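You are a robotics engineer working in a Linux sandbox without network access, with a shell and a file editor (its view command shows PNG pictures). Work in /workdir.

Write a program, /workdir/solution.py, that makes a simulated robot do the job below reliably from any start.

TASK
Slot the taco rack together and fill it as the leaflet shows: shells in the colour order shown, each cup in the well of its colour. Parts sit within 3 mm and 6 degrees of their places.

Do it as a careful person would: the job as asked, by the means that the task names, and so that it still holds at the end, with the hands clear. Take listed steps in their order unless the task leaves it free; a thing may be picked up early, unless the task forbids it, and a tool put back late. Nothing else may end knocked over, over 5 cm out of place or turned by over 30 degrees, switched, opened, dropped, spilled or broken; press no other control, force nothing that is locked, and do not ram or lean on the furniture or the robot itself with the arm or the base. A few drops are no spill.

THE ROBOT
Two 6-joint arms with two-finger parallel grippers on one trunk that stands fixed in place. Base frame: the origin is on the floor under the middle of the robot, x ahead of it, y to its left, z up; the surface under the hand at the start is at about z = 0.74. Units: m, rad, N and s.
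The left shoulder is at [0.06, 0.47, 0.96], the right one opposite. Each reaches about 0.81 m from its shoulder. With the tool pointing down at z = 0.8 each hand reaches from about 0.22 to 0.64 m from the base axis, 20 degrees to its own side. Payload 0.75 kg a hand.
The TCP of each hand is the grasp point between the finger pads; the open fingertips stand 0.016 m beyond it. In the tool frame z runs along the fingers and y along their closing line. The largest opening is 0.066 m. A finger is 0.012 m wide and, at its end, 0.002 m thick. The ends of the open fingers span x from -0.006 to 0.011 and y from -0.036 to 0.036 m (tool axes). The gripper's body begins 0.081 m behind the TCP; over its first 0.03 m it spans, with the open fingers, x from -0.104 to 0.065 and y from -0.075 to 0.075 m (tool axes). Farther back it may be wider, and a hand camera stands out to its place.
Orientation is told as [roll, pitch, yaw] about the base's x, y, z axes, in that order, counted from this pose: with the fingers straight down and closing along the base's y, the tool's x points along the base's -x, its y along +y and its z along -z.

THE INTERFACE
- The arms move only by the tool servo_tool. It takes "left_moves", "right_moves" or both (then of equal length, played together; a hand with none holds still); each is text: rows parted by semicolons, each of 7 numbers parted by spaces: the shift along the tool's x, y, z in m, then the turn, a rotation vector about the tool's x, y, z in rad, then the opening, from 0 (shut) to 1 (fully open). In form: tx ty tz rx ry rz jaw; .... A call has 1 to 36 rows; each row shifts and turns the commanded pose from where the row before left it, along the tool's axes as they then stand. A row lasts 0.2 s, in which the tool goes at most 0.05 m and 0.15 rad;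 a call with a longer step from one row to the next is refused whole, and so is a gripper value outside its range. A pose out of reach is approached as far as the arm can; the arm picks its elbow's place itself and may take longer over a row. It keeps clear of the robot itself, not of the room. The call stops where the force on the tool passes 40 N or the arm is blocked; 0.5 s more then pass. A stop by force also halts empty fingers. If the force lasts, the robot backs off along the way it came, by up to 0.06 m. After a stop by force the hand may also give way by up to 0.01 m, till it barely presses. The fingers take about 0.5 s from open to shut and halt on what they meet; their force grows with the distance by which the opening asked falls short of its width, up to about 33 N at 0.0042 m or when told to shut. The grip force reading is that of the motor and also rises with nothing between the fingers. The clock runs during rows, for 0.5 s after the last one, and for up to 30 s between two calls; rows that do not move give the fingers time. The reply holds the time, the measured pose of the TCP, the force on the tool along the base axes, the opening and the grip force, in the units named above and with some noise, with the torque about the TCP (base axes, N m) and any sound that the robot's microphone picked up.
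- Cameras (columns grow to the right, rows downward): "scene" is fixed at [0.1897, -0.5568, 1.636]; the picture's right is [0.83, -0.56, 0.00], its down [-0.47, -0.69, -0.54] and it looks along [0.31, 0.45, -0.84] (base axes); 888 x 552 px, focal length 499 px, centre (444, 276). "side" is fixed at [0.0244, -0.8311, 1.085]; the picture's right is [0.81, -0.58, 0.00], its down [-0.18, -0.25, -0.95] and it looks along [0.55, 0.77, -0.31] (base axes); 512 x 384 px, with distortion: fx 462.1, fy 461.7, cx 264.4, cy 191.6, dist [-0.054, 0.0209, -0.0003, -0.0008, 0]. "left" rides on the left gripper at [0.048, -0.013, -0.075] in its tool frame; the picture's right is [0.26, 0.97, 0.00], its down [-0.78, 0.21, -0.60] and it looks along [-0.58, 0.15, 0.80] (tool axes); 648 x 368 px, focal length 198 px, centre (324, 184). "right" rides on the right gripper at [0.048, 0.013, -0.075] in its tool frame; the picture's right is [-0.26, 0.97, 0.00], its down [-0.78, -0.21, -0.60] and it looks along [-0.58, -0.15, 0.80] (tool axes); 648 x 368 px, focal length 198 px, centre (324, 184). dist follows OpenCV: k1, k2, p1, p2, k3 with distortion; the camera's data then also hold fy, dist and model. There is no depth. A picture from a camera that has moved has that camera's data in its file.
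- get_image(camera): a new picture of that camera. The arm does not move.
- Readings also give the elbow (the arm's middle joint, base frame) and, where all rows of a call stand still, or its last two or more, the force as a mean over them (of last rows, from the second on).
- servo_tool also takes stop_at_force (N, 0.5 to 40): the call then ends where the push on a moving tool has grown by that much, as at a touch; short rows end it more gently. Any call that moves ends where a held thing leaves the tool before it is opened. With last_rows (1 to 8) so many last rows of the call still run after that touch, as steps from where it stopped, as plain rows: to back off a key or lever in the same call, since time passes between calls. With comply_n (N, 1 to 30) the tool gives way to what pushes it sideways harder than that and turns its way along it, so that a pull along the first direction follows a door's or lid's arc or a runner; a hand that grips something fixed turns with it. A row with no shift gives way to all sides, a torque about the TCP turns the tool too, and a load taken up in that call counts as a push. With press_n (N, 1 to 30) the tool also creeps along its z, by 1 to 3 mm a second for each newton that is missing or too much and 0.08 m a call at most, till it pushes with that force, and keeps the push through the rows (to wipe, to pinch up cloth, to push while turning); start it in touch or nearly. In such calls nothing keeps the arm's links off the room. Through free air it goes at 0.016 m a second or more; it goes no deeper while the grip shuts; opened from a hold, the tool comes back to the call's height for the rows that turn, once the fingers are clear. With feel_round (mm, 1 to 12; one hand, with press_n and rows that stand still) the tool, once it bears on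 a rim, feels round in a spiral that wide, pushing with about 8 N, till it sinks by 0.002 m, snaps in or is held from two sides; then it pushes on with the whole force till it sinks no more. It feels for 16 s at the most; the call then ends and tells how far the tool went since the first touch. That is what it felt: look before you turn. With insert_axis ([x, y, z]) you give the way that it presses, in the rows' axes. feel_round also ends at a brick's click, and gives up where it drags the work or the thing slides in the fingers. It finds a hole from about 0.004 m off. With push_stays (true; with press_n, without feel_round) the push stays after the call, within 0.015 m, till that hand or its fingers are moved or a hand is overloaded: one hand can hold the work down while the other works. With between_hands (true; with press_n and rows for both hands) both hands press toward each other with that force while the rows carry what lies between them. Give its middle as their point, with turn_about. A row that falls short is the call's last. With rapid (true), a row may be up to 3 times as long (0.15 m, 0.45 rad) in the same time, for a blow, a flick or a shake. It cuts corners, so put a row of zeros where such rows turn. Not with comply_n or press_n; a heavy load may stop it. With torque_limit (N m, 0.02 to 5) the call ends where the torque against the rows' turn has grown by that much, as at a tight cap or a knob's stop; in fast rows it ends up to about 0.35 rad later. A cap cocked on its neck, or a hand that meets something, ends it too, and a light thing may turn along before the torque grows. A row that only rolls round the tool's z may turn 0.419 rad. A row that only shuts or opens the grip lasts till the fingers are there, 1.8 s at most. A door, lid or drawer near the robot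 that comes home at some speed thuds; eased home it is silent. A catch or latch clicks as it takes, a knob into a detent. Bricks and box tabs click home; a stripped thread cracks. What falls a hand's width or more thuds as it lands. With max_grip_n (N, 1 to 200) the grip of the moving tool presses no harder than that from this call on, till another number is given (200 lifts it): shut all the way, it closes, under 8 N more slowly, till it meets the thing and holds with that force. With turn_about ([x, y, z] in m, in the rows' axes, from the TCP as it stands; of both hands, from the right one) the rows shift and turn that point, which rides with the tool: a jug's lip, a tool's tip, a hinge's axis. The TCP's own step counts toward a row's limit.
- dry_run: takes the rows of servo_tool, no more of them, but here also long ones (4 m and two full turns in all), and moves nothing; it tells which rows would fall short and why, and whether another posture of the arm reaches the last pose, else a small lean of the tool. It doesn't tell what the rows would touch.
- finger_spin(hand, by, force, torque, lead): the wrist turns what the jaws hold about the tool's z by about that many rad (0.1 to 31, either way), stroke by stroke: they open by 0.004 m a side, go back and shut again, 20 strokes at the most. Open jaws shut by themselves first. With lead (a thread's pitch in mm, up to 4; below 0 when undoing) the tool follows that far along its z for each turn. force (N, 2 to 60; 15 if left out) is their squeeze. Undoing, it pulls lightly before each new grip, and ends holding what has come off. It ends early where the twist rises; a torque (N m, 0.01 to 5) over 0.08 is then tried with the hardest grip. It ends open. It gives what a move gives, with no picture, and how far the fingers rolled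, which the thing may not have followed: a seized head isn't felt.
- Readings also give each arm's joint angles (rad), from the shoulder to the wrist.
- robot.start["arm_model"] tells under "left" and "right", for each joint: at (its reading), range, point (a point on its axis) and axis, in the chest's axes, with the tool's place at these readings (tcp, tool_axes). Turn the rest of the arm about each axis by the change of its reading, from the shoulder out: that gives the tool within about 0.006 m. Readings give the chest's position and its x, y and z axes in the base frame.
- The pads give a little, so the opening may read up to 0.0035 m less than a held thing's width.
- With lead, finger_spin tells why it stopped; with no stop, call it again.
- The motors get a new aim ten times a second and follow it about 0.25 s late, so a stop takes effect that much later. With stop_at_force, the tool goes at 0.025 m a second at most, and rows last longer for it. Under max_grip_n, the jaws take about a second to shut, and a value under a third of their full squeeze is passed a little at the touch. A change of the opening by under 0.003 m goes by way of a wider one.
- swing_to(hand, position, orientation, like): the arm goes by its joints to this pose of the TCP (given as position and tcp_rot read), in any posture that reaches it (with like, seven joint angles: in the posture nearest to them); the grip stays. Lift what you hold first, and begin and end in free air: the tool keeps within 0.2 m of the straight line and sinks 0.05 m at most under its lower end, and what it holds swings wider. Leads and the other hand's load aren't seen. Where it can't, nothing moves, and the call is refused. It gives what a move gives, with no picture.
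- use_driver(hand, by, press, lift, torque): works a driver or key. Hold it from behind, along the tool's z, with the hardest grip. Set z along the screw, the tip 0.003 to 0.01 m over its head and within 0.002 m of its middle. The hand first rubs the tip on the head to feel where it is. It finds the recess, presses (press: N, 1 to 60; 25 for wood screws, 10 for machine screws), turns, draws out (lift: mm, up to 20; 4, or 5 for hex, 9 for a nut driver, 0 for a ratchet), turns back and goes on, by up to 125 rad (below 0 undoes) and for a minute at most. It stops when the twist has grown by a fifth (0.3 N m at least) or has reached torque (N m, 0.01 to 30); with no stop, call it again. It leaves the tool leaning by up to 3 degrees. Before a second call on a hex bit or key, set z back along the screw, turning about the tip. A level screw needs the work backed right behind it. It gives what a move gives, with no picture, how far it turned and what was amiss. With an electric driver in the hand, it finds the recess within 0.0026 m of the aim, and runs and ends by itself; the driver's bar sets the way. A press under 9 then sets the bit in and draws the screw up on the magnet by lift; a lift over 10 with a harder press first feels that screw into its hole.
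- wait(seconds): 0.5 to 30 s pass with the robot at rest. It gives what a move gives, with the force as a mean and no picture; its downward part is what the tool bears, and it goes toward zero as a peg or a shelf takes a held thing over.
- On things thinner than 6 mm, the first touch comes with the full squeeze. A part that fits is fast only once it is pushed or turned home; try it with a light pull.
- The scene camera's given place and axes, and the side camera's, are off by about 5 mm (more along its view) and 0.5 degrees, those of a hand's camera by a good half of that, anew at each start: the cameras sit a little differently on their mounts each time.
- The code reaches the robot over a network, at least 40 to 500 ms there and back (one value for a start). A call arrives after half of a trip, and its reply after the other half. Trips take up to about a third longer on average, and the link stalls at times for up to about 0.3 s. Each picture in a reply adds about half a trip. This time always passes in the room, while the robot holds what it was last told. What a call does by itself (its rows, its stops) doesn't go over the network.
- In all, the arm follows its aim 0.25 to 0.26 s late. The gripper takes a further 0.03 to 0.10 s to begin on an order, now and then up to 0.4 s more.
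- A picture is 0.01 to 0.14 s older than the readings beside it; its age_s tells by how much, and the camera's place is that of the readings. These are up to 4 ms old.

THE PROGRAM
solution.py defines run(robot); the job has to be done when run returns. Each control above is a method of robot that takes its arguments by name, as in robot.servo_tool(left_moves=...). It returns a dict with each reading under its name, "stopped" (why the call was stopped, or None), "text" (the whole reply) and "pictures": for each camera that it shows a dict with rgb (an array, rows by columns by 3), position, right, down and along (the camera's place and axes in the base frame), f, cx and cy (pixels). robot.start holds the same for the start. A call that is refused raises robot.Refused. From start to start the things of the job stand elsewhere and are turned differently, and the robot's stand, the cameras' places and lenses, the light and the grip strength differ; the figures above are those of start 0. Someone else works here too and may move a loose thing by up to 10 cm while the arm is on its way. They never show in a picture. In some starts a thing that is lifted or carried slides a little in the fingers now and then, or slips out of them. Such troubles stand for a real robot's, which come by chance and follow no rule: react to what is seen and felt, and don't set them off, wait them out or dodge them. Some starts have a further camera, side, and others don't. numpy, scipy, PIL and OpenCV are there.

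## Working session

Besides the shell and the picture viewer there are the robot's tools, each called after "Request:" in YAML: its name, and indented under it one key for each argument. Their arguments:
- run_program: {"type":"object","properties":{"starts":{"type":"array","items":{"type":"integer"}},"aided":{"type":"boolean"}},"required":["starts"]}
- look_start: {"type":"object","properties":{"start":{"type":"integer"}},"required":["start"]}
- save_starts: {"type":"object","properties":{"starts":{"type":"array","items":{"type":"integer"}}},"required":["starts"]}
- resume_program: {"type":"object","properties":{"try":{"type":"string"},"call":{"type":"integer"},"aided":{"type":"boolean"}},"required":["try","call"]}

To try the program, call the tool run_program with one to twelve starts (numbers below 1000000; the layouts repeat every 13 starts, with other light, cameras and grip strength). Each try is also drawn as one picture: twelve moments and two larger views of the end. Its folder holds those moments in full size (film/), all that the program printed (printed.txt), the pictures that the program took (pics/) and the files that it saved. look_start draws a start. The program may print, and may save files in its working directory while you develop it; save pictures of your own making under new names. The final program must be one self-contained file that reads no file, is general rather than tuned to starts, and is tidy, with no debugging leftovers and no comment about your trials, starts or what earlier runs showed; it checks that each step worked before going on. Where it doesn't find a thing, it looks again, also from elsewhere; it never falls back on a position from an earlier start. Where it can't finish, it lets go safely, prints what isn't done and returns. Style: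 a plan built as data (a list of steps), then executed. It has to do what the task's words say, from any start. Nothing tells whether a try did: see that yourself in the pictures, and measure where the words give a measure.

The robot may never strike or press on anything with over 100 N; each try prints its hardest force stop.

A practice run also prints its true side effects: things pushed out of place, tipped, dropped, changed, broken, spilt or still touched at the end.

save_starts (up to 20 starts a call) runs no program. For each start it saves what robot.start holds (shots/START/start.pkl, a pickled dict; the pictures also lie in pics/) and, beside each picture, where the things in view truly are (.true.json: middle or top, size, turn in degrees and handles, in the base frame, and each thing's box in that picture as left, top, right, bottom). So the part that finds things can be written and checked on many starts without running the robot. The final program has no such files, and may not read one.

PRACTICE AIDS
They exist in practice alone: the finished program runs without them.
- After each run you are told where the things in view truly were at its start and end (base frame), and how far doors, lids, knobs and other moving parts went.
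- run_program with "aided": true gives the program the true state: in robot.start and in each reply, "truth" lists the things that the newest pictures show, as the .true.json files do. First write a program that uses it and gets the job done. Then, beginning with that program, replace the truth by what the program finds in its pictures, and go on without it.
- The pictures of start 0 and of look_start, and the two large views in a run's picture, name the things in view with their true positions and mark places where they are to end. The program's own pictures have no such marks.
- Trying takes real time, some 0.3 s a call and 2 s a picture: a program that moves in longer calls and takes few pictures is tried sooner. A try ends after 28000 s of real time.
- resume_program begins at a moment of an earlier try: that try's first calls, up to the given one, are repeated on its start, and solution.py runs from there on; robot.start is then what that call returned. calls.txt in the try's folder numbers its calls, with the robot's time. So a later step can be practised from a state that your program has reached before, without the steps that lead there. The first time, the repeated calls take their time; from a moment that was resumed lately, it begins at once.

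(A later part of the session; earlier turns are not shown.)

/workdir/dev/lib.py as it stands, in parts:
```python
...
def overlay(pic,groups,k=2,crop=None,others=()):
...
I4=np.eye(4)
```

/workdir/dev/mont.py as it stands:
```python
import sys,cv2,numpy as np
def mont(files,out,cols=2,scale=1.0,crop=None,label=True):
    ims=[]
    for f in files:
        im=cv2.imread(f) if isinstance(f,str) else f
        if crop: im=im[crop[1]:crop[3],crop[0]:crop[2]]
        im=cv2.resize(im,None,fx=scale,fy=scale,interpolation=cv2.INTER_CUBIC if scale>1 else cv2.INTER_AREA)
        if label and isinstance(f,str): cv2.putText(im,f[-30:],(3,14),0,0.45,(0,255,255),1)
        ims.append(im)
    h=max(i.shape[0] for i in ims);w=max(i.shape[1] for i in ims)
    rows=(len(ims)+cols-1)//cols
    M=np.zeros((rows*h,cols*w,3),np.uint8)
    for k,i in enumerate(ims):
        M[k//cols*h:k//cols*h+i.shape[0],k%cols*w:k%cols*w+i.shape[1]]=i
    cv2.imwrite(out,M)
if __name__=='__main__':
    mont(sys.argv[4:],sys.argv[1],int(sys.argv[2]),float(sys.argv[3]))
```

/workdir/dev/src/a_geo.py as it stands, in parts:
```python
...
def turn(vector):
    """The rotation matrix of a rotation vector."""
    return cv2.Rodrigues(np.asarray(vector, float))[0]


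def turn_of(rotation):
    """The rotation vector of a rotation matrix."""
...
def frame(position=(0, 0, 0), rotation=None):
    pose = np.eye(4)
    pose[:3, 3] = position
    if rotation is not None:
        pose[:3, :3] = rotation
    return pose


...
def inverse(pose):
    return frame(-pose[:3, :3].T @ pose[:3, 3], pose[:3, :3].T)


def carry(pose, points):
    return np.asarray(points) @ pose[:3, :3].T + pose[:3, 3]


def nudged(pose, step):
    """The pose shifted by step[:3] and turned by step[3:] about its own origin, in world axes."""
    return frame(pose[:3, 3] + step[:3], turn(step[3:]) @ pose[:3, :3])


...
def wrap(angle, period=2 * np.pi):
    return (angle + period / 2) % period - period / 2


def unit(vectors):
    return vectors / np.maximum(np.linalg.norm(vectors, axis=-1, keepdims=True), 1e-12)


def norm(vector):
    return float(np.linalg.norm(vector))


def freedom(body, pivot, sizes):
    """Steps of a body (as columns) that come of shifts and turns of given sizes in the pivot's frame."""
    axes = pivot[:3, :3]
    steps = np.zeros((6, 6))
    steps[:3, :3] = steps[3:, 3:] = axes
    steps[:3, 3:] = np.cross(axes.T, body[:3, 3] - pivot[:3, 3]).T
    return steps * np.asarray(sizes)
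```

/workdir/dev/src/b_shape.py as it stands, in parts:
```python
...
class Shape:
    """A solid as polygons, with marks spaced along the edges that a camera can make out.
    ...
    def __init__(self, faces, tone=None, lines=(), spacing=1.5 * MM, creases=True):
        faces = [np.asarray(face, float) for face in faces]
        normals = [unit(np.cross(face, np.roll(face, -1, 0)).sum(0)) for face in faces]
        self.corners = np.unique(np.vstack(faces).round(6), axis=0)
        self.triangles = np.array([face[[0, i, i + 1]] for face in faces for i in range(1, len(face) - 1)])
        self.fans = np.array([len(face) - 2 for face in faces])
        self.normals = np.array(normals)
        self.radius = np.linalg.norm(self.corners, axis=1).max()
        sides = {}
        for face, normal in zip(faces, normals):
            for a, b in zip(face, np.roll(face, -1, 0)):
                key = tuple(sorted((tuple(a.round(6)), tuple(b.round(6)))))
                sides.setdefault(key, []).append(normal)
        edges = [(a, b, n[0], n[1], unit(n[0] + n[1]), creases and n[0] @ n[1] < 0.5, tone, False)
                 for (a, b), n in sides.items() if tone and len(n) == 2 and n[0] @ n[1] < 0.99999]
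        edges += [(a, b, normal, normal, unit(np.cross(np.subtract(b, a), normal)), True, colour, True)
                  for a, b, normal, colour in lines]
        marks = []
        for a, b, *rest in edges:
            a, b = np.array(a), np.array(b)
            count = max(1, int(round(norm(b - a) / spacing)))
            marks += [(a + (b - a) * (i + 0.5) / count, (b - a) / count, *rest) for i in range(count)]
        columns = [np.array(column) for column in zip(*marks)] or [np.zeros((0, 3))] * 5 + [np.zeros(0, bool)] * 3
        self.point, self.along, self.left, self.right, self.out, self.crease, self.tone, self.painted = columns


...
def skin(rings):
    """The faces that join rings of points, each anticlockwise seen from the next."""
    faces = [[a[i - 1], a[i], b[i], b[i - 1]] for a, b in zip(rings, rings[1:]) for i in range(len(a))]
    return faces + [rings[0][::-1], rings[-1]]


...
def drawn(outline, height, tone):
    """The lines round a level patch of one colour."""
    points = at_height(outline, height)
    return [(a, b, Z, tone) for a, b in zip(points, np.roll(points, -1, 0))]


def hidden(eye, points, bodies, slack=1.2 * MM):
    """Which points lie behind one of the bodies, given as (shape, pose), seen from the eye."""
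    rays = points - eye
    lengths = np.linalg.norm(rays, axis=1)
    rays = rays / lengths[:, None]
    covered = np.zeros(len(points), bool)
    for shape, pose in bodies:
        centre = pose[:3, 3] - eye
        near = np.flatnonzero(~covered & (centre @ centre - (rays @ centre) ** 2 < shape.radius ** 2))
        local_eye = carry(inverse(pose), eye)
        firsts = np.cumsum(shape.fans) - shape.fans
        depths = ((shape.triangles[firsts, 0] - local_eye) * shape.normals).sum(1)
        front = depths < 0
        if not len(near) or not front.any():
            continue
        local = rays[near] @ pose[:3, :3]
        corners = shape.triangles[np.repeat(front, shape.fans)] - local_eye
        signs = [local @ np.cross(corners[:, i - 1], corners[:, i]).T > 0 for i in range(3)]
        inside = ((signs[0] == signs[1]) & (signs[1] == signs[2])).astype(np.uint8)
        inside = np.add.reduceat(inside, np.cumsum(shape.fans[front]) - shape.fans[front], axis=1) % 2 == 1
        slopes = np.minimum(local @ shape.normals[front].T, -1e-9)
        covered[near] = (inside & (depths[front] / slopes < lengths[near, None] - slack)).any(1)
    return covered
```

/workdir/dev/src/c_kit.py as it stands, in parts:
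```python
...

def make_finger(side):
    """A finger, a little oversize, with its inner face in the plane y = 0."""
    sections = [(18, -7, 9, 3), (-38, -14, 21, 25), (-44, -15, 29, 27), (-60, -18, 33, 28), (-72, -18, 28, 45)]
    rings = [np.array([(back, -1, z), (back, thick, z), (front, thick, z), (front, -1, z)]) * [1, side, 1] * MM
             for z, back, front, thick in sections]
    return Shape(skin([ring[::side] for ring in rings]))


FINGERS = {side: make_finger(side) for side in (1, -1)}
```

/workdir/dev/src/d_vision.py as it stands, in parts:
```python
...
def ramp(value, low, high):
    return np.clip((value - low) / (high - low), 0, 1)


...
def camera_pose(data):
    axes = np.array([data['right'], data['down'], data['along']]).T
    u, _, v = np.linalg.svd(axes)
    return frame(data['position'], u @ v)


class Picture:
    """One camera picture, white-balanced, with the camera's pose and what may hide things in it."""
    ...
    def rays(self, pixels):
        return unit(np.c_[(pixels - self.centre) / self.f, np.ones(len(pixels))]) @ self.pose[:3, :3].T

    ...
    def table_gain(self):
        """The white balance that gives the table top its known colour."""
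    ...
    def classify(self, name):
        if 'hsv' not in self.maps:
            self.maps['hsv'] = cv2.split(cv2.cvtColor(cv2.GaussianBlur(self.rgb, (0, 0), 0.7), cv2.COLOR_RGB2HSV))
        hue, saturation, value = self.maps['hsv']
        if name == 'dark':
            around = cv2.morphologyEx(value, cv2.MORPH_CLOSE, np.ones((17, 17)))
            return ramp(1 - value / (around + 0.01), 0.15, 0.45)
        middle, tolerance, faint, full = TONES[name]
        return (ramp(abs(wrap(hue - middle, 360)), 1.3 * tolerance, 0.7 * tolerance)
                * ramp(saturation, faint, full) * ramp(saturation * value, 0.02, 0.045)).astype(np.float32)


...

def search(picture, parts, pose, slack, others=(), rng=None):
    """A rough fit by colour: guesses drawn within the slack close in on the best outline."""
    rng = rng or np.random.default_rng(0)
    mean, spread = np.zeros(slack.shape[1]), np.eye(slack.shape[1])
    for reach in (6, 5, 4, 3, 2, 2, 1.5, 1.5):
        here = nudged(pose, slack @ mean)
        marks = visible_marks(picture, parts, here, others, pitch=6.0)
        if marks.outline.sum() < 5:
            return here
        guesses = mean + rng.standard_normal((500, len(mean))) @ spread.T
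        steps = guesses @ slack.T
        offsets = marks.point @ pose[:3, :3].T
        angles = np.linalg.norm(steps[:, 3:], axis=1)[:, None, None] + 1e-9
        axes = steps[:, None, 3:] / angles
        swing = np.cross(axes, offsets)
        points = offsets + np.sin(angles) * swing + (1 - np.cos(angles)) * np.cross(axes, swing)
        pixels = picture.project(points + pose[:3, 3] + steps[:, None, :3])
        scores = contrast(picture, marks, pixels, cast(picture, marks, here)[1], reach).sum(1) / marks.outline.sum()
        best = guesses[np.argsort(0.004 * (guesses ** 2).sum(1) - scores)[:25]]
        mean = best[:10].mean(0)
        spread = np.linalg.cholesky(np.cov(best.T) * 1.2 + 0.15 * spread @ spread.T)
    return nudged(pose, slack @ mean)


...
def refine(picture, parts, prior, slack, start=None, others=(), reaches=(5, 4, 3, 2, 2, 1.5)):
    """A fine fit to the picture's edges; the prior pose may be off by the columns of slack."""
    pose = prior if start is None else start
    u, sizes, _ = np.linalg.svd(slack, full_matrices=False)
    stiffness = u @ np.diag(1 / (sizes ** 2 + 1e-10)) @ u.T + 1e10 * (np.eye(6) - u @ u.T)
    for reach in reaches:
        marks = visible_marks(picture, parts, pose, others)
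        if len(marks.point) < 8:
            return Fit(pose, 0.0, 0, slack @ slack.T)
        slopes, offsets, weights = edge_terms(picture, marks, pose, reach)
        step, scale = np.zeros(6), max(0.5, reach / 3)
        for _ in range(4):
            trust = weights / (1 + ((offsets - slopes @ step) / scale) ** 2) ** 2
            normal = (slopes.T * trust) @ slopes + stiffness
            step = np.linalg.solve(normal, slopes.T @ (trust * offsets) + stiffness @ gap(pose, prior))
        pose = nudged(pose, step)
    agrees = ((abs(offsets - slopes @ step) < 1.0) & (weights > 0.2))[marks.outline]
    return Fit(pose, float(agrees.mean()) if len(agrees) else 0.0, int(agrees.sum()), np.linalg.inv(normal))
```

View /workdir/dev/v/a.png

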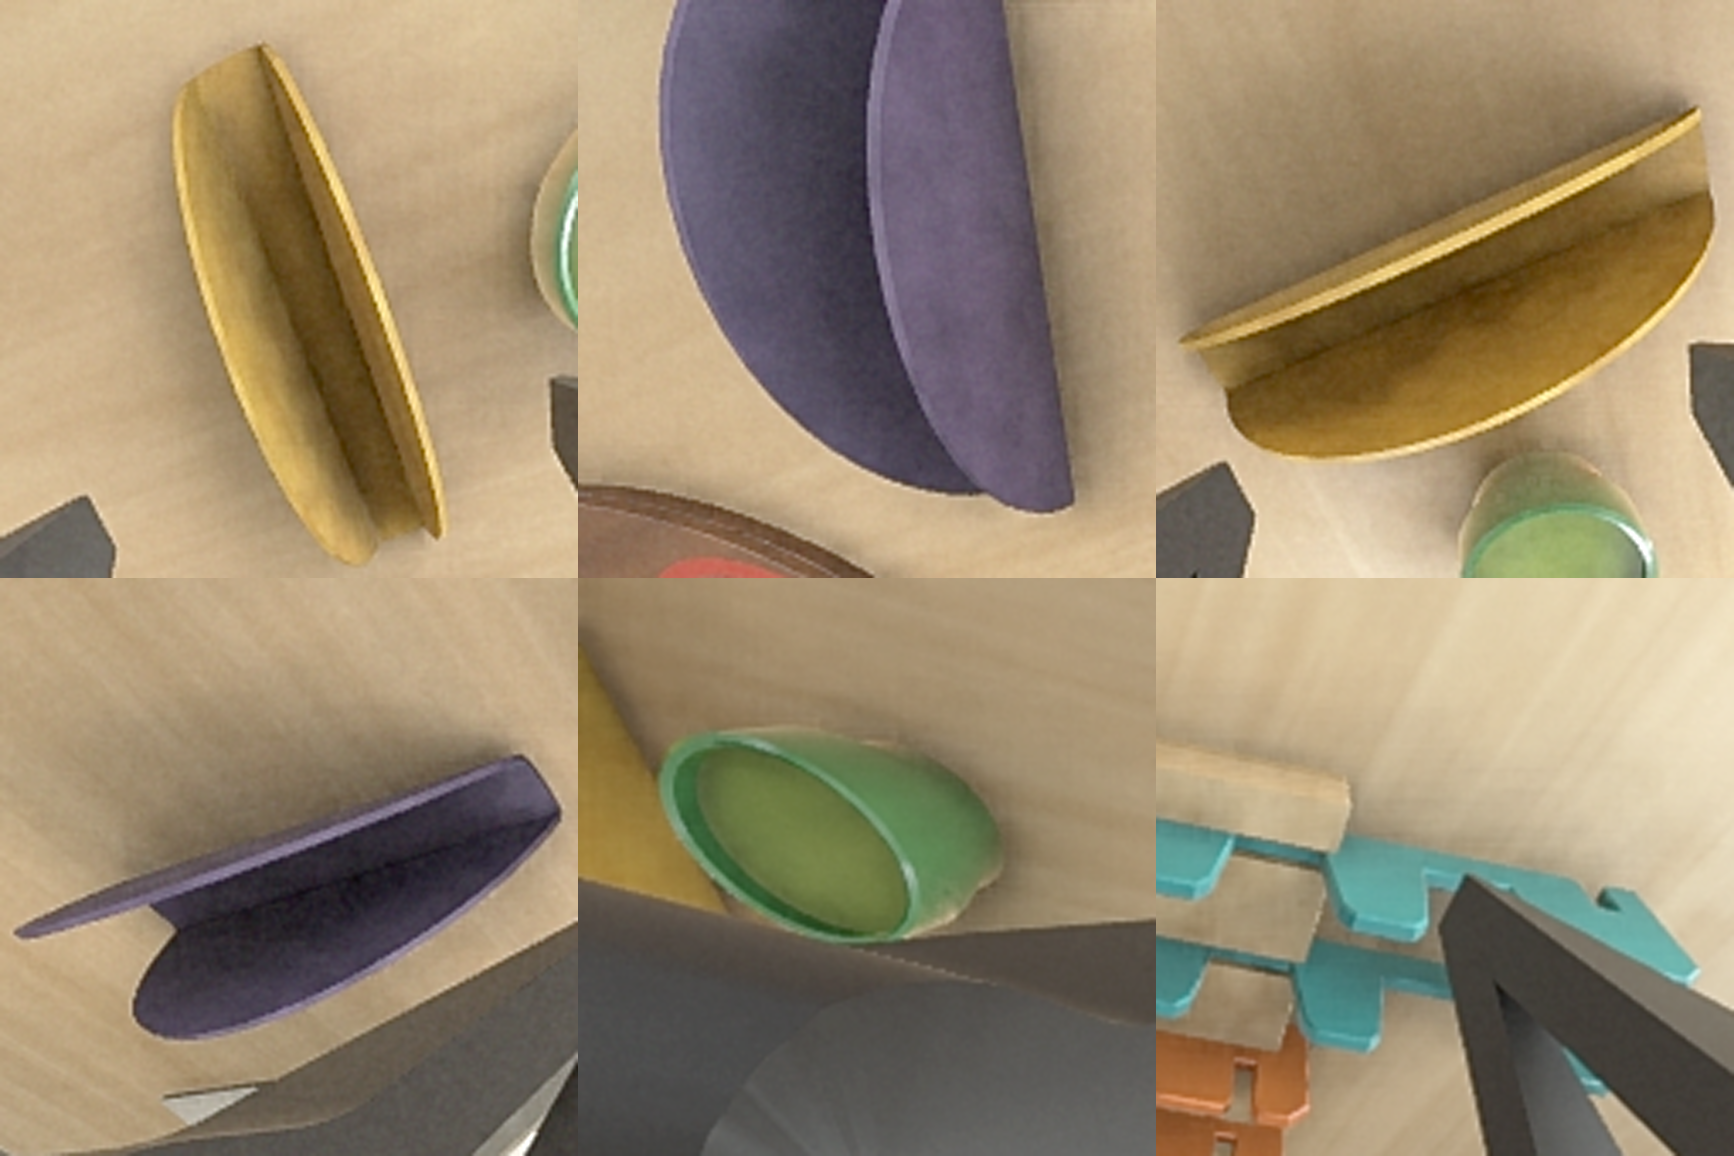

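```bash
cd /workdir && python3 - <<'E'
import re
p='dev/src/b_shape.py'; s=open(p).read()
s=s.replace("""        edges += [(a, b, normal, normal, unit(np.cross(np.subtract(b, a), normal)), True, colour, True)
                  for a, b, normal, colour in lines]
""","""        edges += [(a, b, normal, normal, out, True, colour, True) for a, b, normal, out, colour in lines]
""")
s=s.replace("return [(a, b, Z, tone) for a, b in zip(points, np.roll(points, -1, 0))]","return [(a, b, Z, unit(np.cross(b - a, Z)), tone) for a, b in zip(points, np.roll(points, -1, 0))]")
open(p,'w').write(s)
p='dev/src/c_kit.py'; s=open(p).read()
a=s.index("def make_finger")
s=s[:a]+'''def make_finger(side):
    """A finger, a little oversize, with its tip's inner edge in the plane y = 0."""
    sections = [(17, -2.5, 9.5, -0.7, 2.7), (-24, -17, 17, 2.8, 20.2), (-38, -22, 20.5, 4.3, 25),
                (-42.5, -24, 25, 4.8, 26.5), (-49, -26, 28.5, 5.3, 26.5), (-56, -28, 28, 6, 26.5),
                (-61, -28, 23, 6.3, 27), (-72, -28, 23, 6.3, 40)]
    rings = [np.array([(back, inner, z), (back, outer, z), (front, outer, z), (front, inner, z)]) * [1, side, 1] * MM
             for z, back, front, inner, outer in sections]
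    return Shape(skin([ring[::side] for ring in rings]))


def make_finger_edges(side):
    """The straight edges of a finger that its hand's camera sees against the table."""
    edges = [((-3.01, 0.26, 11.58), (-24.58, 6.23, -48.26), -X), ((9.03, 4.56, 10.41), (15.9, 19.15, -23.42), X + Y / 3),
             ((24.12, 8.71, -44.31), (23.95, 20.05, -42.66), X + Z), ((7.43, 0.01, 15.73), (-0.07, -0.2, 15.32), Z),
             ((5.98, 7.36, -55.81), (13.88, 7.56, -55.74), Z)]
    mirror = np.array([1, side, 1])
    return Shape([], lines=[(a * mirror * MM, b * mirror * MM, X - Z, out * mirror, 'grey') for a, b, out in edges],
                 spacing=0.7 * MM)


FINGERS = {side: make_finger(side) for side in (1, -1)}
FINGER_EDGES = {side: make_finger_edges(side) for side in (1, -1)}


def pair(fingers, width, tool=np.eye(4)):
    return [(shape, tool @ frame(Y * side * width / 2)) for side, shape in fingers.items()]
'''
open(p,'w').write(s)
p='dev/src/b_shape.py'; s=open(p).read()
s=s.replace("""        self.corners = np.unique(np.vstack(faces).round(6), axis=0)
""","""        self.corners = np.unique(np.vstack(faces or [np.zeros(3)]).round(6), axis=0)
""")
s=s.replace("""        local_eye = carry(inverse(pose), eye)
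""","""        if not len(near):
            continue
        local_eye = carry(inverse(pose), eye)
""").replace("if not len(near) or not front.any():","if not front.any():")
open(p,'w').write(s)
p='dev/src/d_vision.py'; s=open(p).read()
s=s.replace("""        middle, tolerance, faint""","""        if name == 'grey':
            warmth = (self.rgb[..., 0] - self.rgb[..., 2]) / (self.rgb.sum(2) + 0.1)
            return ramp(abs(warmth), 0.11, 0.06) * ramp(value, 0.7, 0.5)
        middle, tolerance, faint""")
open(p,'w').write(s)
E
cat > dev/src/e_arm.py <<'E'


# ---------------------------------------------------------------- the arms

SHOULDERS = {'left': np.array([0.06, 0.47, 0.96]), 'right': np.array([0.06, -0.47, 0.96])}
UPPER_ARM, FOREARM, HAND, CRANK = 0.30585, 0.300, 0.1997, 0.1962
JOINT_LOW = np.array([-2.9, -1.7, 0.1, -2.9, 0.15, -2.85])
JOINT_HIGH = np.array([2.9, 1.2, 3.0, 2.9, 2.12, 2.85])
REACH = 0.588
OPEN = 0.066
DOWN = np.diag([-1.0, 1.0, -1.0])
PLAY = np.array([3, 11, 8, 5, 5.5, 3.5]) * 1e-3


class Trouble(Exception):
    """Something did not go as it should."""


def about_y(angle):
    c, s = np.cos(angle), np.sin(angle)
    return np.array([[c, 0, s], [0, 1, 0], [-s, 0, c]])


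def about_z(angle):
    c, s = np.cos(angle), np.sin(angle)
    return np.array([[c, -s, 0], [s, c, 0], [0, 0, 1]])


def tool_at(side, q):
    upper, fore = (about_z(q[0]) @ about_y(q[1] + bend) for bend in (CRANK, q[2]))
    hand = fore @ about_z(q[3]) @ about_y(q[4]) @ about_z(q[5])
    return frame(SHOULDERS[side] + UPPER_ARM * upper[:, 2] + FOREARM * fore[:, 2] + HAND * hand[:, 2], hand)


def wrist_of(side, tool):
    return tool[:3, 3] - HAND * tool[:3, 2] - SHOULDERS[side]


def joints_for(side, tool):
    wrist = wrist_of(side, tool)
    bend = np.arccos(np.clip((wrist @ wrist - UPPER_ARM ** 2 - FOREARM ** 2) / (2 * UPPER_ARM * FOREARM), -1, 1))
    swing = np.arctan2(wrist[1], wrist[0])
    lift = (np.arctan2(np.hypot(wrist[0], wrist[1]), wrist[2]) - CRANK
            - np.arctan2(FOREARM * np.sin(bend), UPPER_ARM + FOREARM * np.cos(bend)))
    hand = (about_z(swing) @ about_y(lift + bend + CRANK)).T @ tool[:3, :3]
    return np.array([swing, lift, bend + CRANK, np.arctan2(hand[1, 2], hand[0, 2]),
                     np.arccos(np.clip(hand[2, 2], -1, 1)), np.arctan2(hand[2, 1], -hand[2, 0])])


def reachable(side, tool, reach=REACH):
    if norm(wrist_of(side, tool)) > reach:
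        return False
    joints = joints_for(side, tool)
    return bool(((joints > JOINT_LOW) & (joints < JOINT_HIGH)).all())


def pointing(position, heading, tilt=0.0):
    """A tool pose with the camera behind it, looking along the heading, and the fingers tilted that way."""
    return frame(position, about_z(heading) @ about_y(-tilt) @ DOWN)


def twist_and_lean(side, tool):
    """The tool's turn about the vertical, counted round from the arm's bearing, and its lean within that."""
    rotation = tool[:3, :3] @ DOWN
    wrist = wrist_of(side, tool)
    bearing = np.arctan2(wrist[1], wrist[0])
    twist = bearing + wrap(np.arctan2(rotation[1, 0] - rotation[0, 1], rotation[0, 0] + rotation[1, 1]) - bearing)
    return np.r_[twist, turn_of(about_z(-twist) @ rotation)]


def shares(count):
    """Shares of a way that start and end gently."""
    return (1 - np.cos(np.pi * np.arange(1, count + 1) / count)) / 2


def line(start, end, pace=0.02):
    """Poses on the straight way between two, with at most about pace metres from one to the next."""
    step = gap(start, end)
    count = int(np.ceil(1.5 * max(norm(step[:3]), 0.3 * norm(step[3:]), 1e-6) / pace))
    return [nudged(start, step * share) for share in shares(count)]


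def route(side, start, end, pace=0.03):
    """Poses on a way that stays within reach and unwinds the wrist; what is upright at both ends stays so."""
    ends = np.array([np.r_[(wrist_of(side, tool) + SHOULDERS[side])[:2], tool[2, 3], twist_and_lean(side, tool)]
                     for tool in (start, end)])
    step = ends[1] - ends[0]
    length = max(norm(step[:3]), norm(end[:3, 3] - start[:3, 3]), 0.3 * norm(step[3:]), 1e-6)
    poses = []
    for share in shares(int(np.ceil(1.5 * length / pace))):
        x, y, z, twist, *lean = ends[0] + step * share
        rotation = about_z(twist) @ turn(lean) @ DOWN
        poses.append(frame((x + HAND * rotation[0, 2], y + HAND * rotation[1, 2], z), rotation))
    return poses


def drawn_mount(side):
    s = 1 if side == 'left' else -1
    return camera_pose({'position': (0.0482, -0.0126 * s, -0.0745), 'right': (0.2560 * s, 0.9667, 0),
                        'down': (-0.7757, 0.2053 * s, -0.5968), 'along': (-0.5769, 0.1528 * s, 0.8024)})


class Arm:
    """One arm with its camera. Poses are true ones: the offsets of the joints' readings are allowed for."""

    def __init__(self, robot, side):
        self.robot, self.side = robot, side
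        self.offsets, self.sag, self.play = np.zeros(6), np.zeros(6), PLAY.copy()
        self.mount, self.gain, self.jaw = drawn_mount(side), None, 1.0
        self.read(robot.start)
        self.aim = self.reading
        self.goal = self.tool

    def read(self, reply):
        roll, pitch, yaw = reply[self.side + '_tcp_rot']
        self.reading = frame(reply[self.side + '_position'], about_z(yaw) @ about_y(pitch) @ turn(X * roll) @ DOWN)
        self.joints = joints_for(self.side, self.reading)
        self.width, self.force = reply[self.side + '_width'], np.array(reply[self.side + '_force'])

    @property
    def tool(self):
        return tool_at(self.side, self.joints + self.offsets)

    def send(self, aims):
        """Command the poses, one a row, and take the readings after them."""
        rows, last = [], self.aim
        for aim in aims:
            step = gap(last, aim)
            count = int(np.ceil(max(norm(step[:3]) / 0.048, norm(step[3:]) / 0.145, 1e-9)))
            for _ in range(count):
                local = (step.reshape(2, 3) @ last[:3, :3]).ravel() / count
                last = nudged(last, step / count)
                rows.append((' '.join(f'{value:.6f}' for value in (*local, self.jaw)), last))
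        for first in range(0, len(rows), 36):
            texts, poses = zip(*rows[first:first + 36])
            reply = self.robot.servo_tool(**{self.side + '_moves': ';'.join(texts)})
            self.read(reply)
            self.aim = poses[-1]
            if reply['stopped'] or 'out of reach' in reply['text']:
                self.aim, self.goal = self.reading, self.tool
                raise Trouble(f'the {self.side} arm stopped: {reply["stopped"] or "out of reach"}')

    def follow(self, poses, learn=True):
        """Go through the poses, leading each joint by its friction; in free air, learn that friction too."""
        passed, way, aims = self.joints, np.zeros(6), []
        for pose in poses:
            if not reachable(self.side, pose, REACH + 0.008):
                raise Trouble(f'the {self.side} arm cannot reach there')
            wanted = joints_for(self.side, pose) - self.offsets
            moves = abs(wanted - passed) > 0.7e-3
            way, passed = np.where(moves, np.sign(wanted - passed), way), np.where(moves, wanted, passed)
            aims.append(wanted + self.sag + way * self.play)
        aims += [aims[-1], aims[-1], wanted + self.sag]
        self.goal = poses[-1]
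        self.send([tool_at(self.side, aim) for aim in aims])
        if learn:
            error = np.clip(wanted - self.joints, -0.012, 0.012)
            self.sag = np.clip(self.sag + 0.55 * error * abs(way), -0.04, 0.04)
            self.play = np.clip(self.play + 0.25 * error * way, PLAY / 3, PLAY * 2.5)

    def settle(self, pose, tolerance=1 * MM, tries=4):
        """Creep up on a pose in free air till the fingers are within the tolerance of it."""
        for _ in range(tries):
            miss = gap(self.tool, pose)
            if max(norm(miss[:3]), 0.1 * norm(miss[3:])) < tolerance:
                break
            self.follow([pose])
        self.goal = pose

    def shift(self, pose, pace=0.02, learn=True):
        self.follow(line(self.goal, pose, pace), learn)

    def travel(self, pose, pace=0.03):
        self.follow(route(self.side, self.goal, pose, pace))

    def set_jaws(self, width):
        self.jaw = float(np.clip(width / OPEN, 0, 1))
        self.send([self.aim] * 3)

    def look(self):
        data = self.robot.get_image(camera=self.side)['pictures'][self.side]
        camera, fingers = self.tool @ self.mount, pair(FINGERS, self.width, self.tool)
        if self.gain is None:
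            self.gain = Picture(data, camera, blockers=fingers).table_gain()
        return Picture(data, camera, self.gain, fingers)


def find_mount(side, pictures, widths):
    """Where a camera truly sits on its hand, from the fingers in its pictures; also the share of edges that agree."""
    drawn_at = drawn_mount(side)
    for picture in pictures:
        picture.pose, picture.blockers = drawn_at, []
    fits = []
    for seed in range(4):
        slack = freedom(np.eye(4), drawn_at, [2.5 * MM] * 3 + [0.25 * DEG] * 3)
        rough = search(pictures[seed % len(pictures)], pair(FINGER_EDGES, widths[seed % len(pictures)]), np.eye(4),
                       slack, rng=np.random.default_rng(seed), reaches=(8, 7, 6, 5, 4, 3, 2, 2))
        pose, supports = np.eye(4), []
        for picture, width in zip(pictures, widths):
            fit = refine(picture, pair(FINGER_EDGES, width), pose, slack, rough)
            pose = rough = fit.pose
            slack = np.linalg.cholesky(fit.spread)
            supports.append(fit.support)
        fits.append((np.mean(supports), inverse(pose) @ drawn_at))
        if fits[-1][0] > 0.75:
            break
    return max(fits, key=lambda fit: fit[0])[::-1]
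E
python3 - <<'E'
p='/workdir/dev/src/d_vision.py'; s=open(p).read()
s=s.replace("def search(picture, parts, pose, slack, others=(), rng=None):","def search(picture, parts, pose, slack, others=(), rng=None, reaches=(6, 5, 4, 3, 2, 2, 1.5, 1.5)):").replace("for reach in (6, 5, 4, 3, 2, 2, 1.5, 1.5):","for reach in reaches:")
open(p,'w').write(s)
E
cat > dev/t7.py <<'E'
exec(open('/workdir/dev/lib.py').read())
S,U=pickle.load(open('dev/mounts.pkl','rb'))
pics=pickle.load(open('dev/fingerpics.pkl','rb'))
ims=[]
for key in sorted(U):
    s,h=key; ps=[p for p in pics if p[0]==key]
    ps=[ps[0]]+[p for p in ps if 0.03<p[2]<0.035]
    c=camera_pose(ps[0][1]); g=Picture(ps[0][1],c,blockers=pair(FINGERS,.066,c@inverse(drawn_mount(h)))).table_gain()
    t=time.time(); P=[Picture(p[1],c,g) for p in ps]
    M,sup=find_mount(h,P,[p[2] for p in ps])
    print(key,len(ps),'%.2f'%sup,gap(drawn_mount(h),M)*1e3,'diff',gap(drawn_mount(h),M)*1e3-U[key],'%.1fs'%(time.time()-t)) if (sup<.7 or len(ps)>1 or abs(gap(drawn_mount(h),M)*1e3-U[key])[:3].max()>.5) else 0
    if len(ps)>1 and s in(7,19):
        p=P[1]; p.pose=M; im=overlay(p,[(pair(FINGER_EDGES,ps[1][2]),I4,(0,255,0))],1)
        uv=np.mgrid[0:648:3,0:368:3].reshape(2,-1).T+.5; hd=hidden(M[:3,3],M[:3,3]+p.rays(uv)*.3,pair(FINGERS,ps[1][2]))
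        for u,v in uv[hd]: im[int(v),int(u)]=(0,0,255)
        ims.append(im)
mont(ims,'dev/v/a.png',2,1.4)
E
python3 dev/t7.py
```

```text
(2, 'left') 1 0.46 [ 3.5   1.1  -0.47 -1.87 -0.82 -0.34] diff [ 3.93  1.55 -1.04  1.05  2.44  0.64] 0.5s
(5, 'left') 2 0.93 [-2.41  0.76 -0.38 -0.07 -3.23 -1.36] diff [ 0.01  0.12 -0.11  1.29  0.96  0.85] 0.2s
(5, 'right') 2 0.91 [ 1.33  0.12 -1.39  1.22 -1.35 -2.92] diff [ 0.05  0.21  0.03  1.6  -0.86  1.58] 0.2s
(7, 'left') 2 0.94 [-1.41 -0.34  0.79 -3.19  3.36  4.09] diff [ 0.05  0.09  0.05  0.8  -1.2   0.82] 0.2s
(7, 'right') 2 0.92 [-2.98 -0.48  3.26  3.52 -1.53  0.98] diff [ 0.06 -0.02 -0.   -0.27 -0.64 -0.16] 0.2s
(13, 'right') 1 0.93 [ 0.11 -0.57 -2.68 -0.25 -0.82  3.16] diff [ 2.54  2.79 -6.39 -0.94 -0.73  2.02] 0.1s
(14, 'right') 1 0.92 [ 3.66 -0.82 -4.47  3.88  0.46 -0.59] diff [ 2.81  2.49 -6.36 -1.06 -1.3  -0.16] 0.1s
(16, 'right') 1 0.62 [-0.05 -4.49  5.08  1.68  1.43  1.42] diff [-3.21 -2.4   6.27  0.82  2.93  2.18] 0.6s
(17, 'left') 1 0.80 [ 4.09 -2.74 -3.6  -0.39 -2.05 -0.53] diff [-0.23  0.16  0.53  0.5   0.75  1.03] 0.1s
(19, 'left') 2 0.92 [ 1.64 -0.44  0.26 -0.8   2.52 -1.14] diff [-0.18  0.01 -0.08  0.69  2.17 -0.24] 0.2s
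(19, 'right') 2 0.96 [-3.98 -3.82  4.52  0.05 -4.68  6.06] diff [ 0.05 -0.02 -0.04  0.15 -0.03 -0.55] 0.2s
(20, 'left') 2 0.93 [-3.84 -1.5   4.03  1.64  3.56 -0.45] diff [-0.   -0.08  0.02 -0.11 -0.33 -0.65] 0.2s
(20, 'right') 2 0.94 [-0.43  0.63 -0.66  4.8   1.18 -1.4 ] diff [-0.   -0.03 -0.05 -0.29  0.27 -0.28] 0.2s
(23, 'right') 1 0.96 [ 1.09  1.71 -1.    2.65 -1.04 -1.61] diff [ 2.12  2.2  -3.93 -2.19 -3.8  -1.39] 0.1s
(24, 'left') 1 0.82 [ 5.94 -1.75 -3.6  -0.81  0.8   0.35] diff [-0.11  0.19  0.7   1.77 -1.65  0.53] 0.1s
(25, 'right') 1 0.92 [-0.21  0.54 -1.99 -0.41  1.53 -1.6 ] diff [ 2.66  2.51 -6.32 -0.57  0.25 -1.42] 0.1s
(27, 'right') 1 0.66 [-1.3  -2.09  3.69  1.16  2.22  1.47] diff [-2.85 -2.38  5.87  1.67  2.36  1.32] 0.5s
(31, 'right') 1 0.66 [-4.62 -2.58  6.6   2.26  0.31  0.58] diff [-2.61 -2.77  6.12  0.84  1.68 -0.97] 0.9s
```

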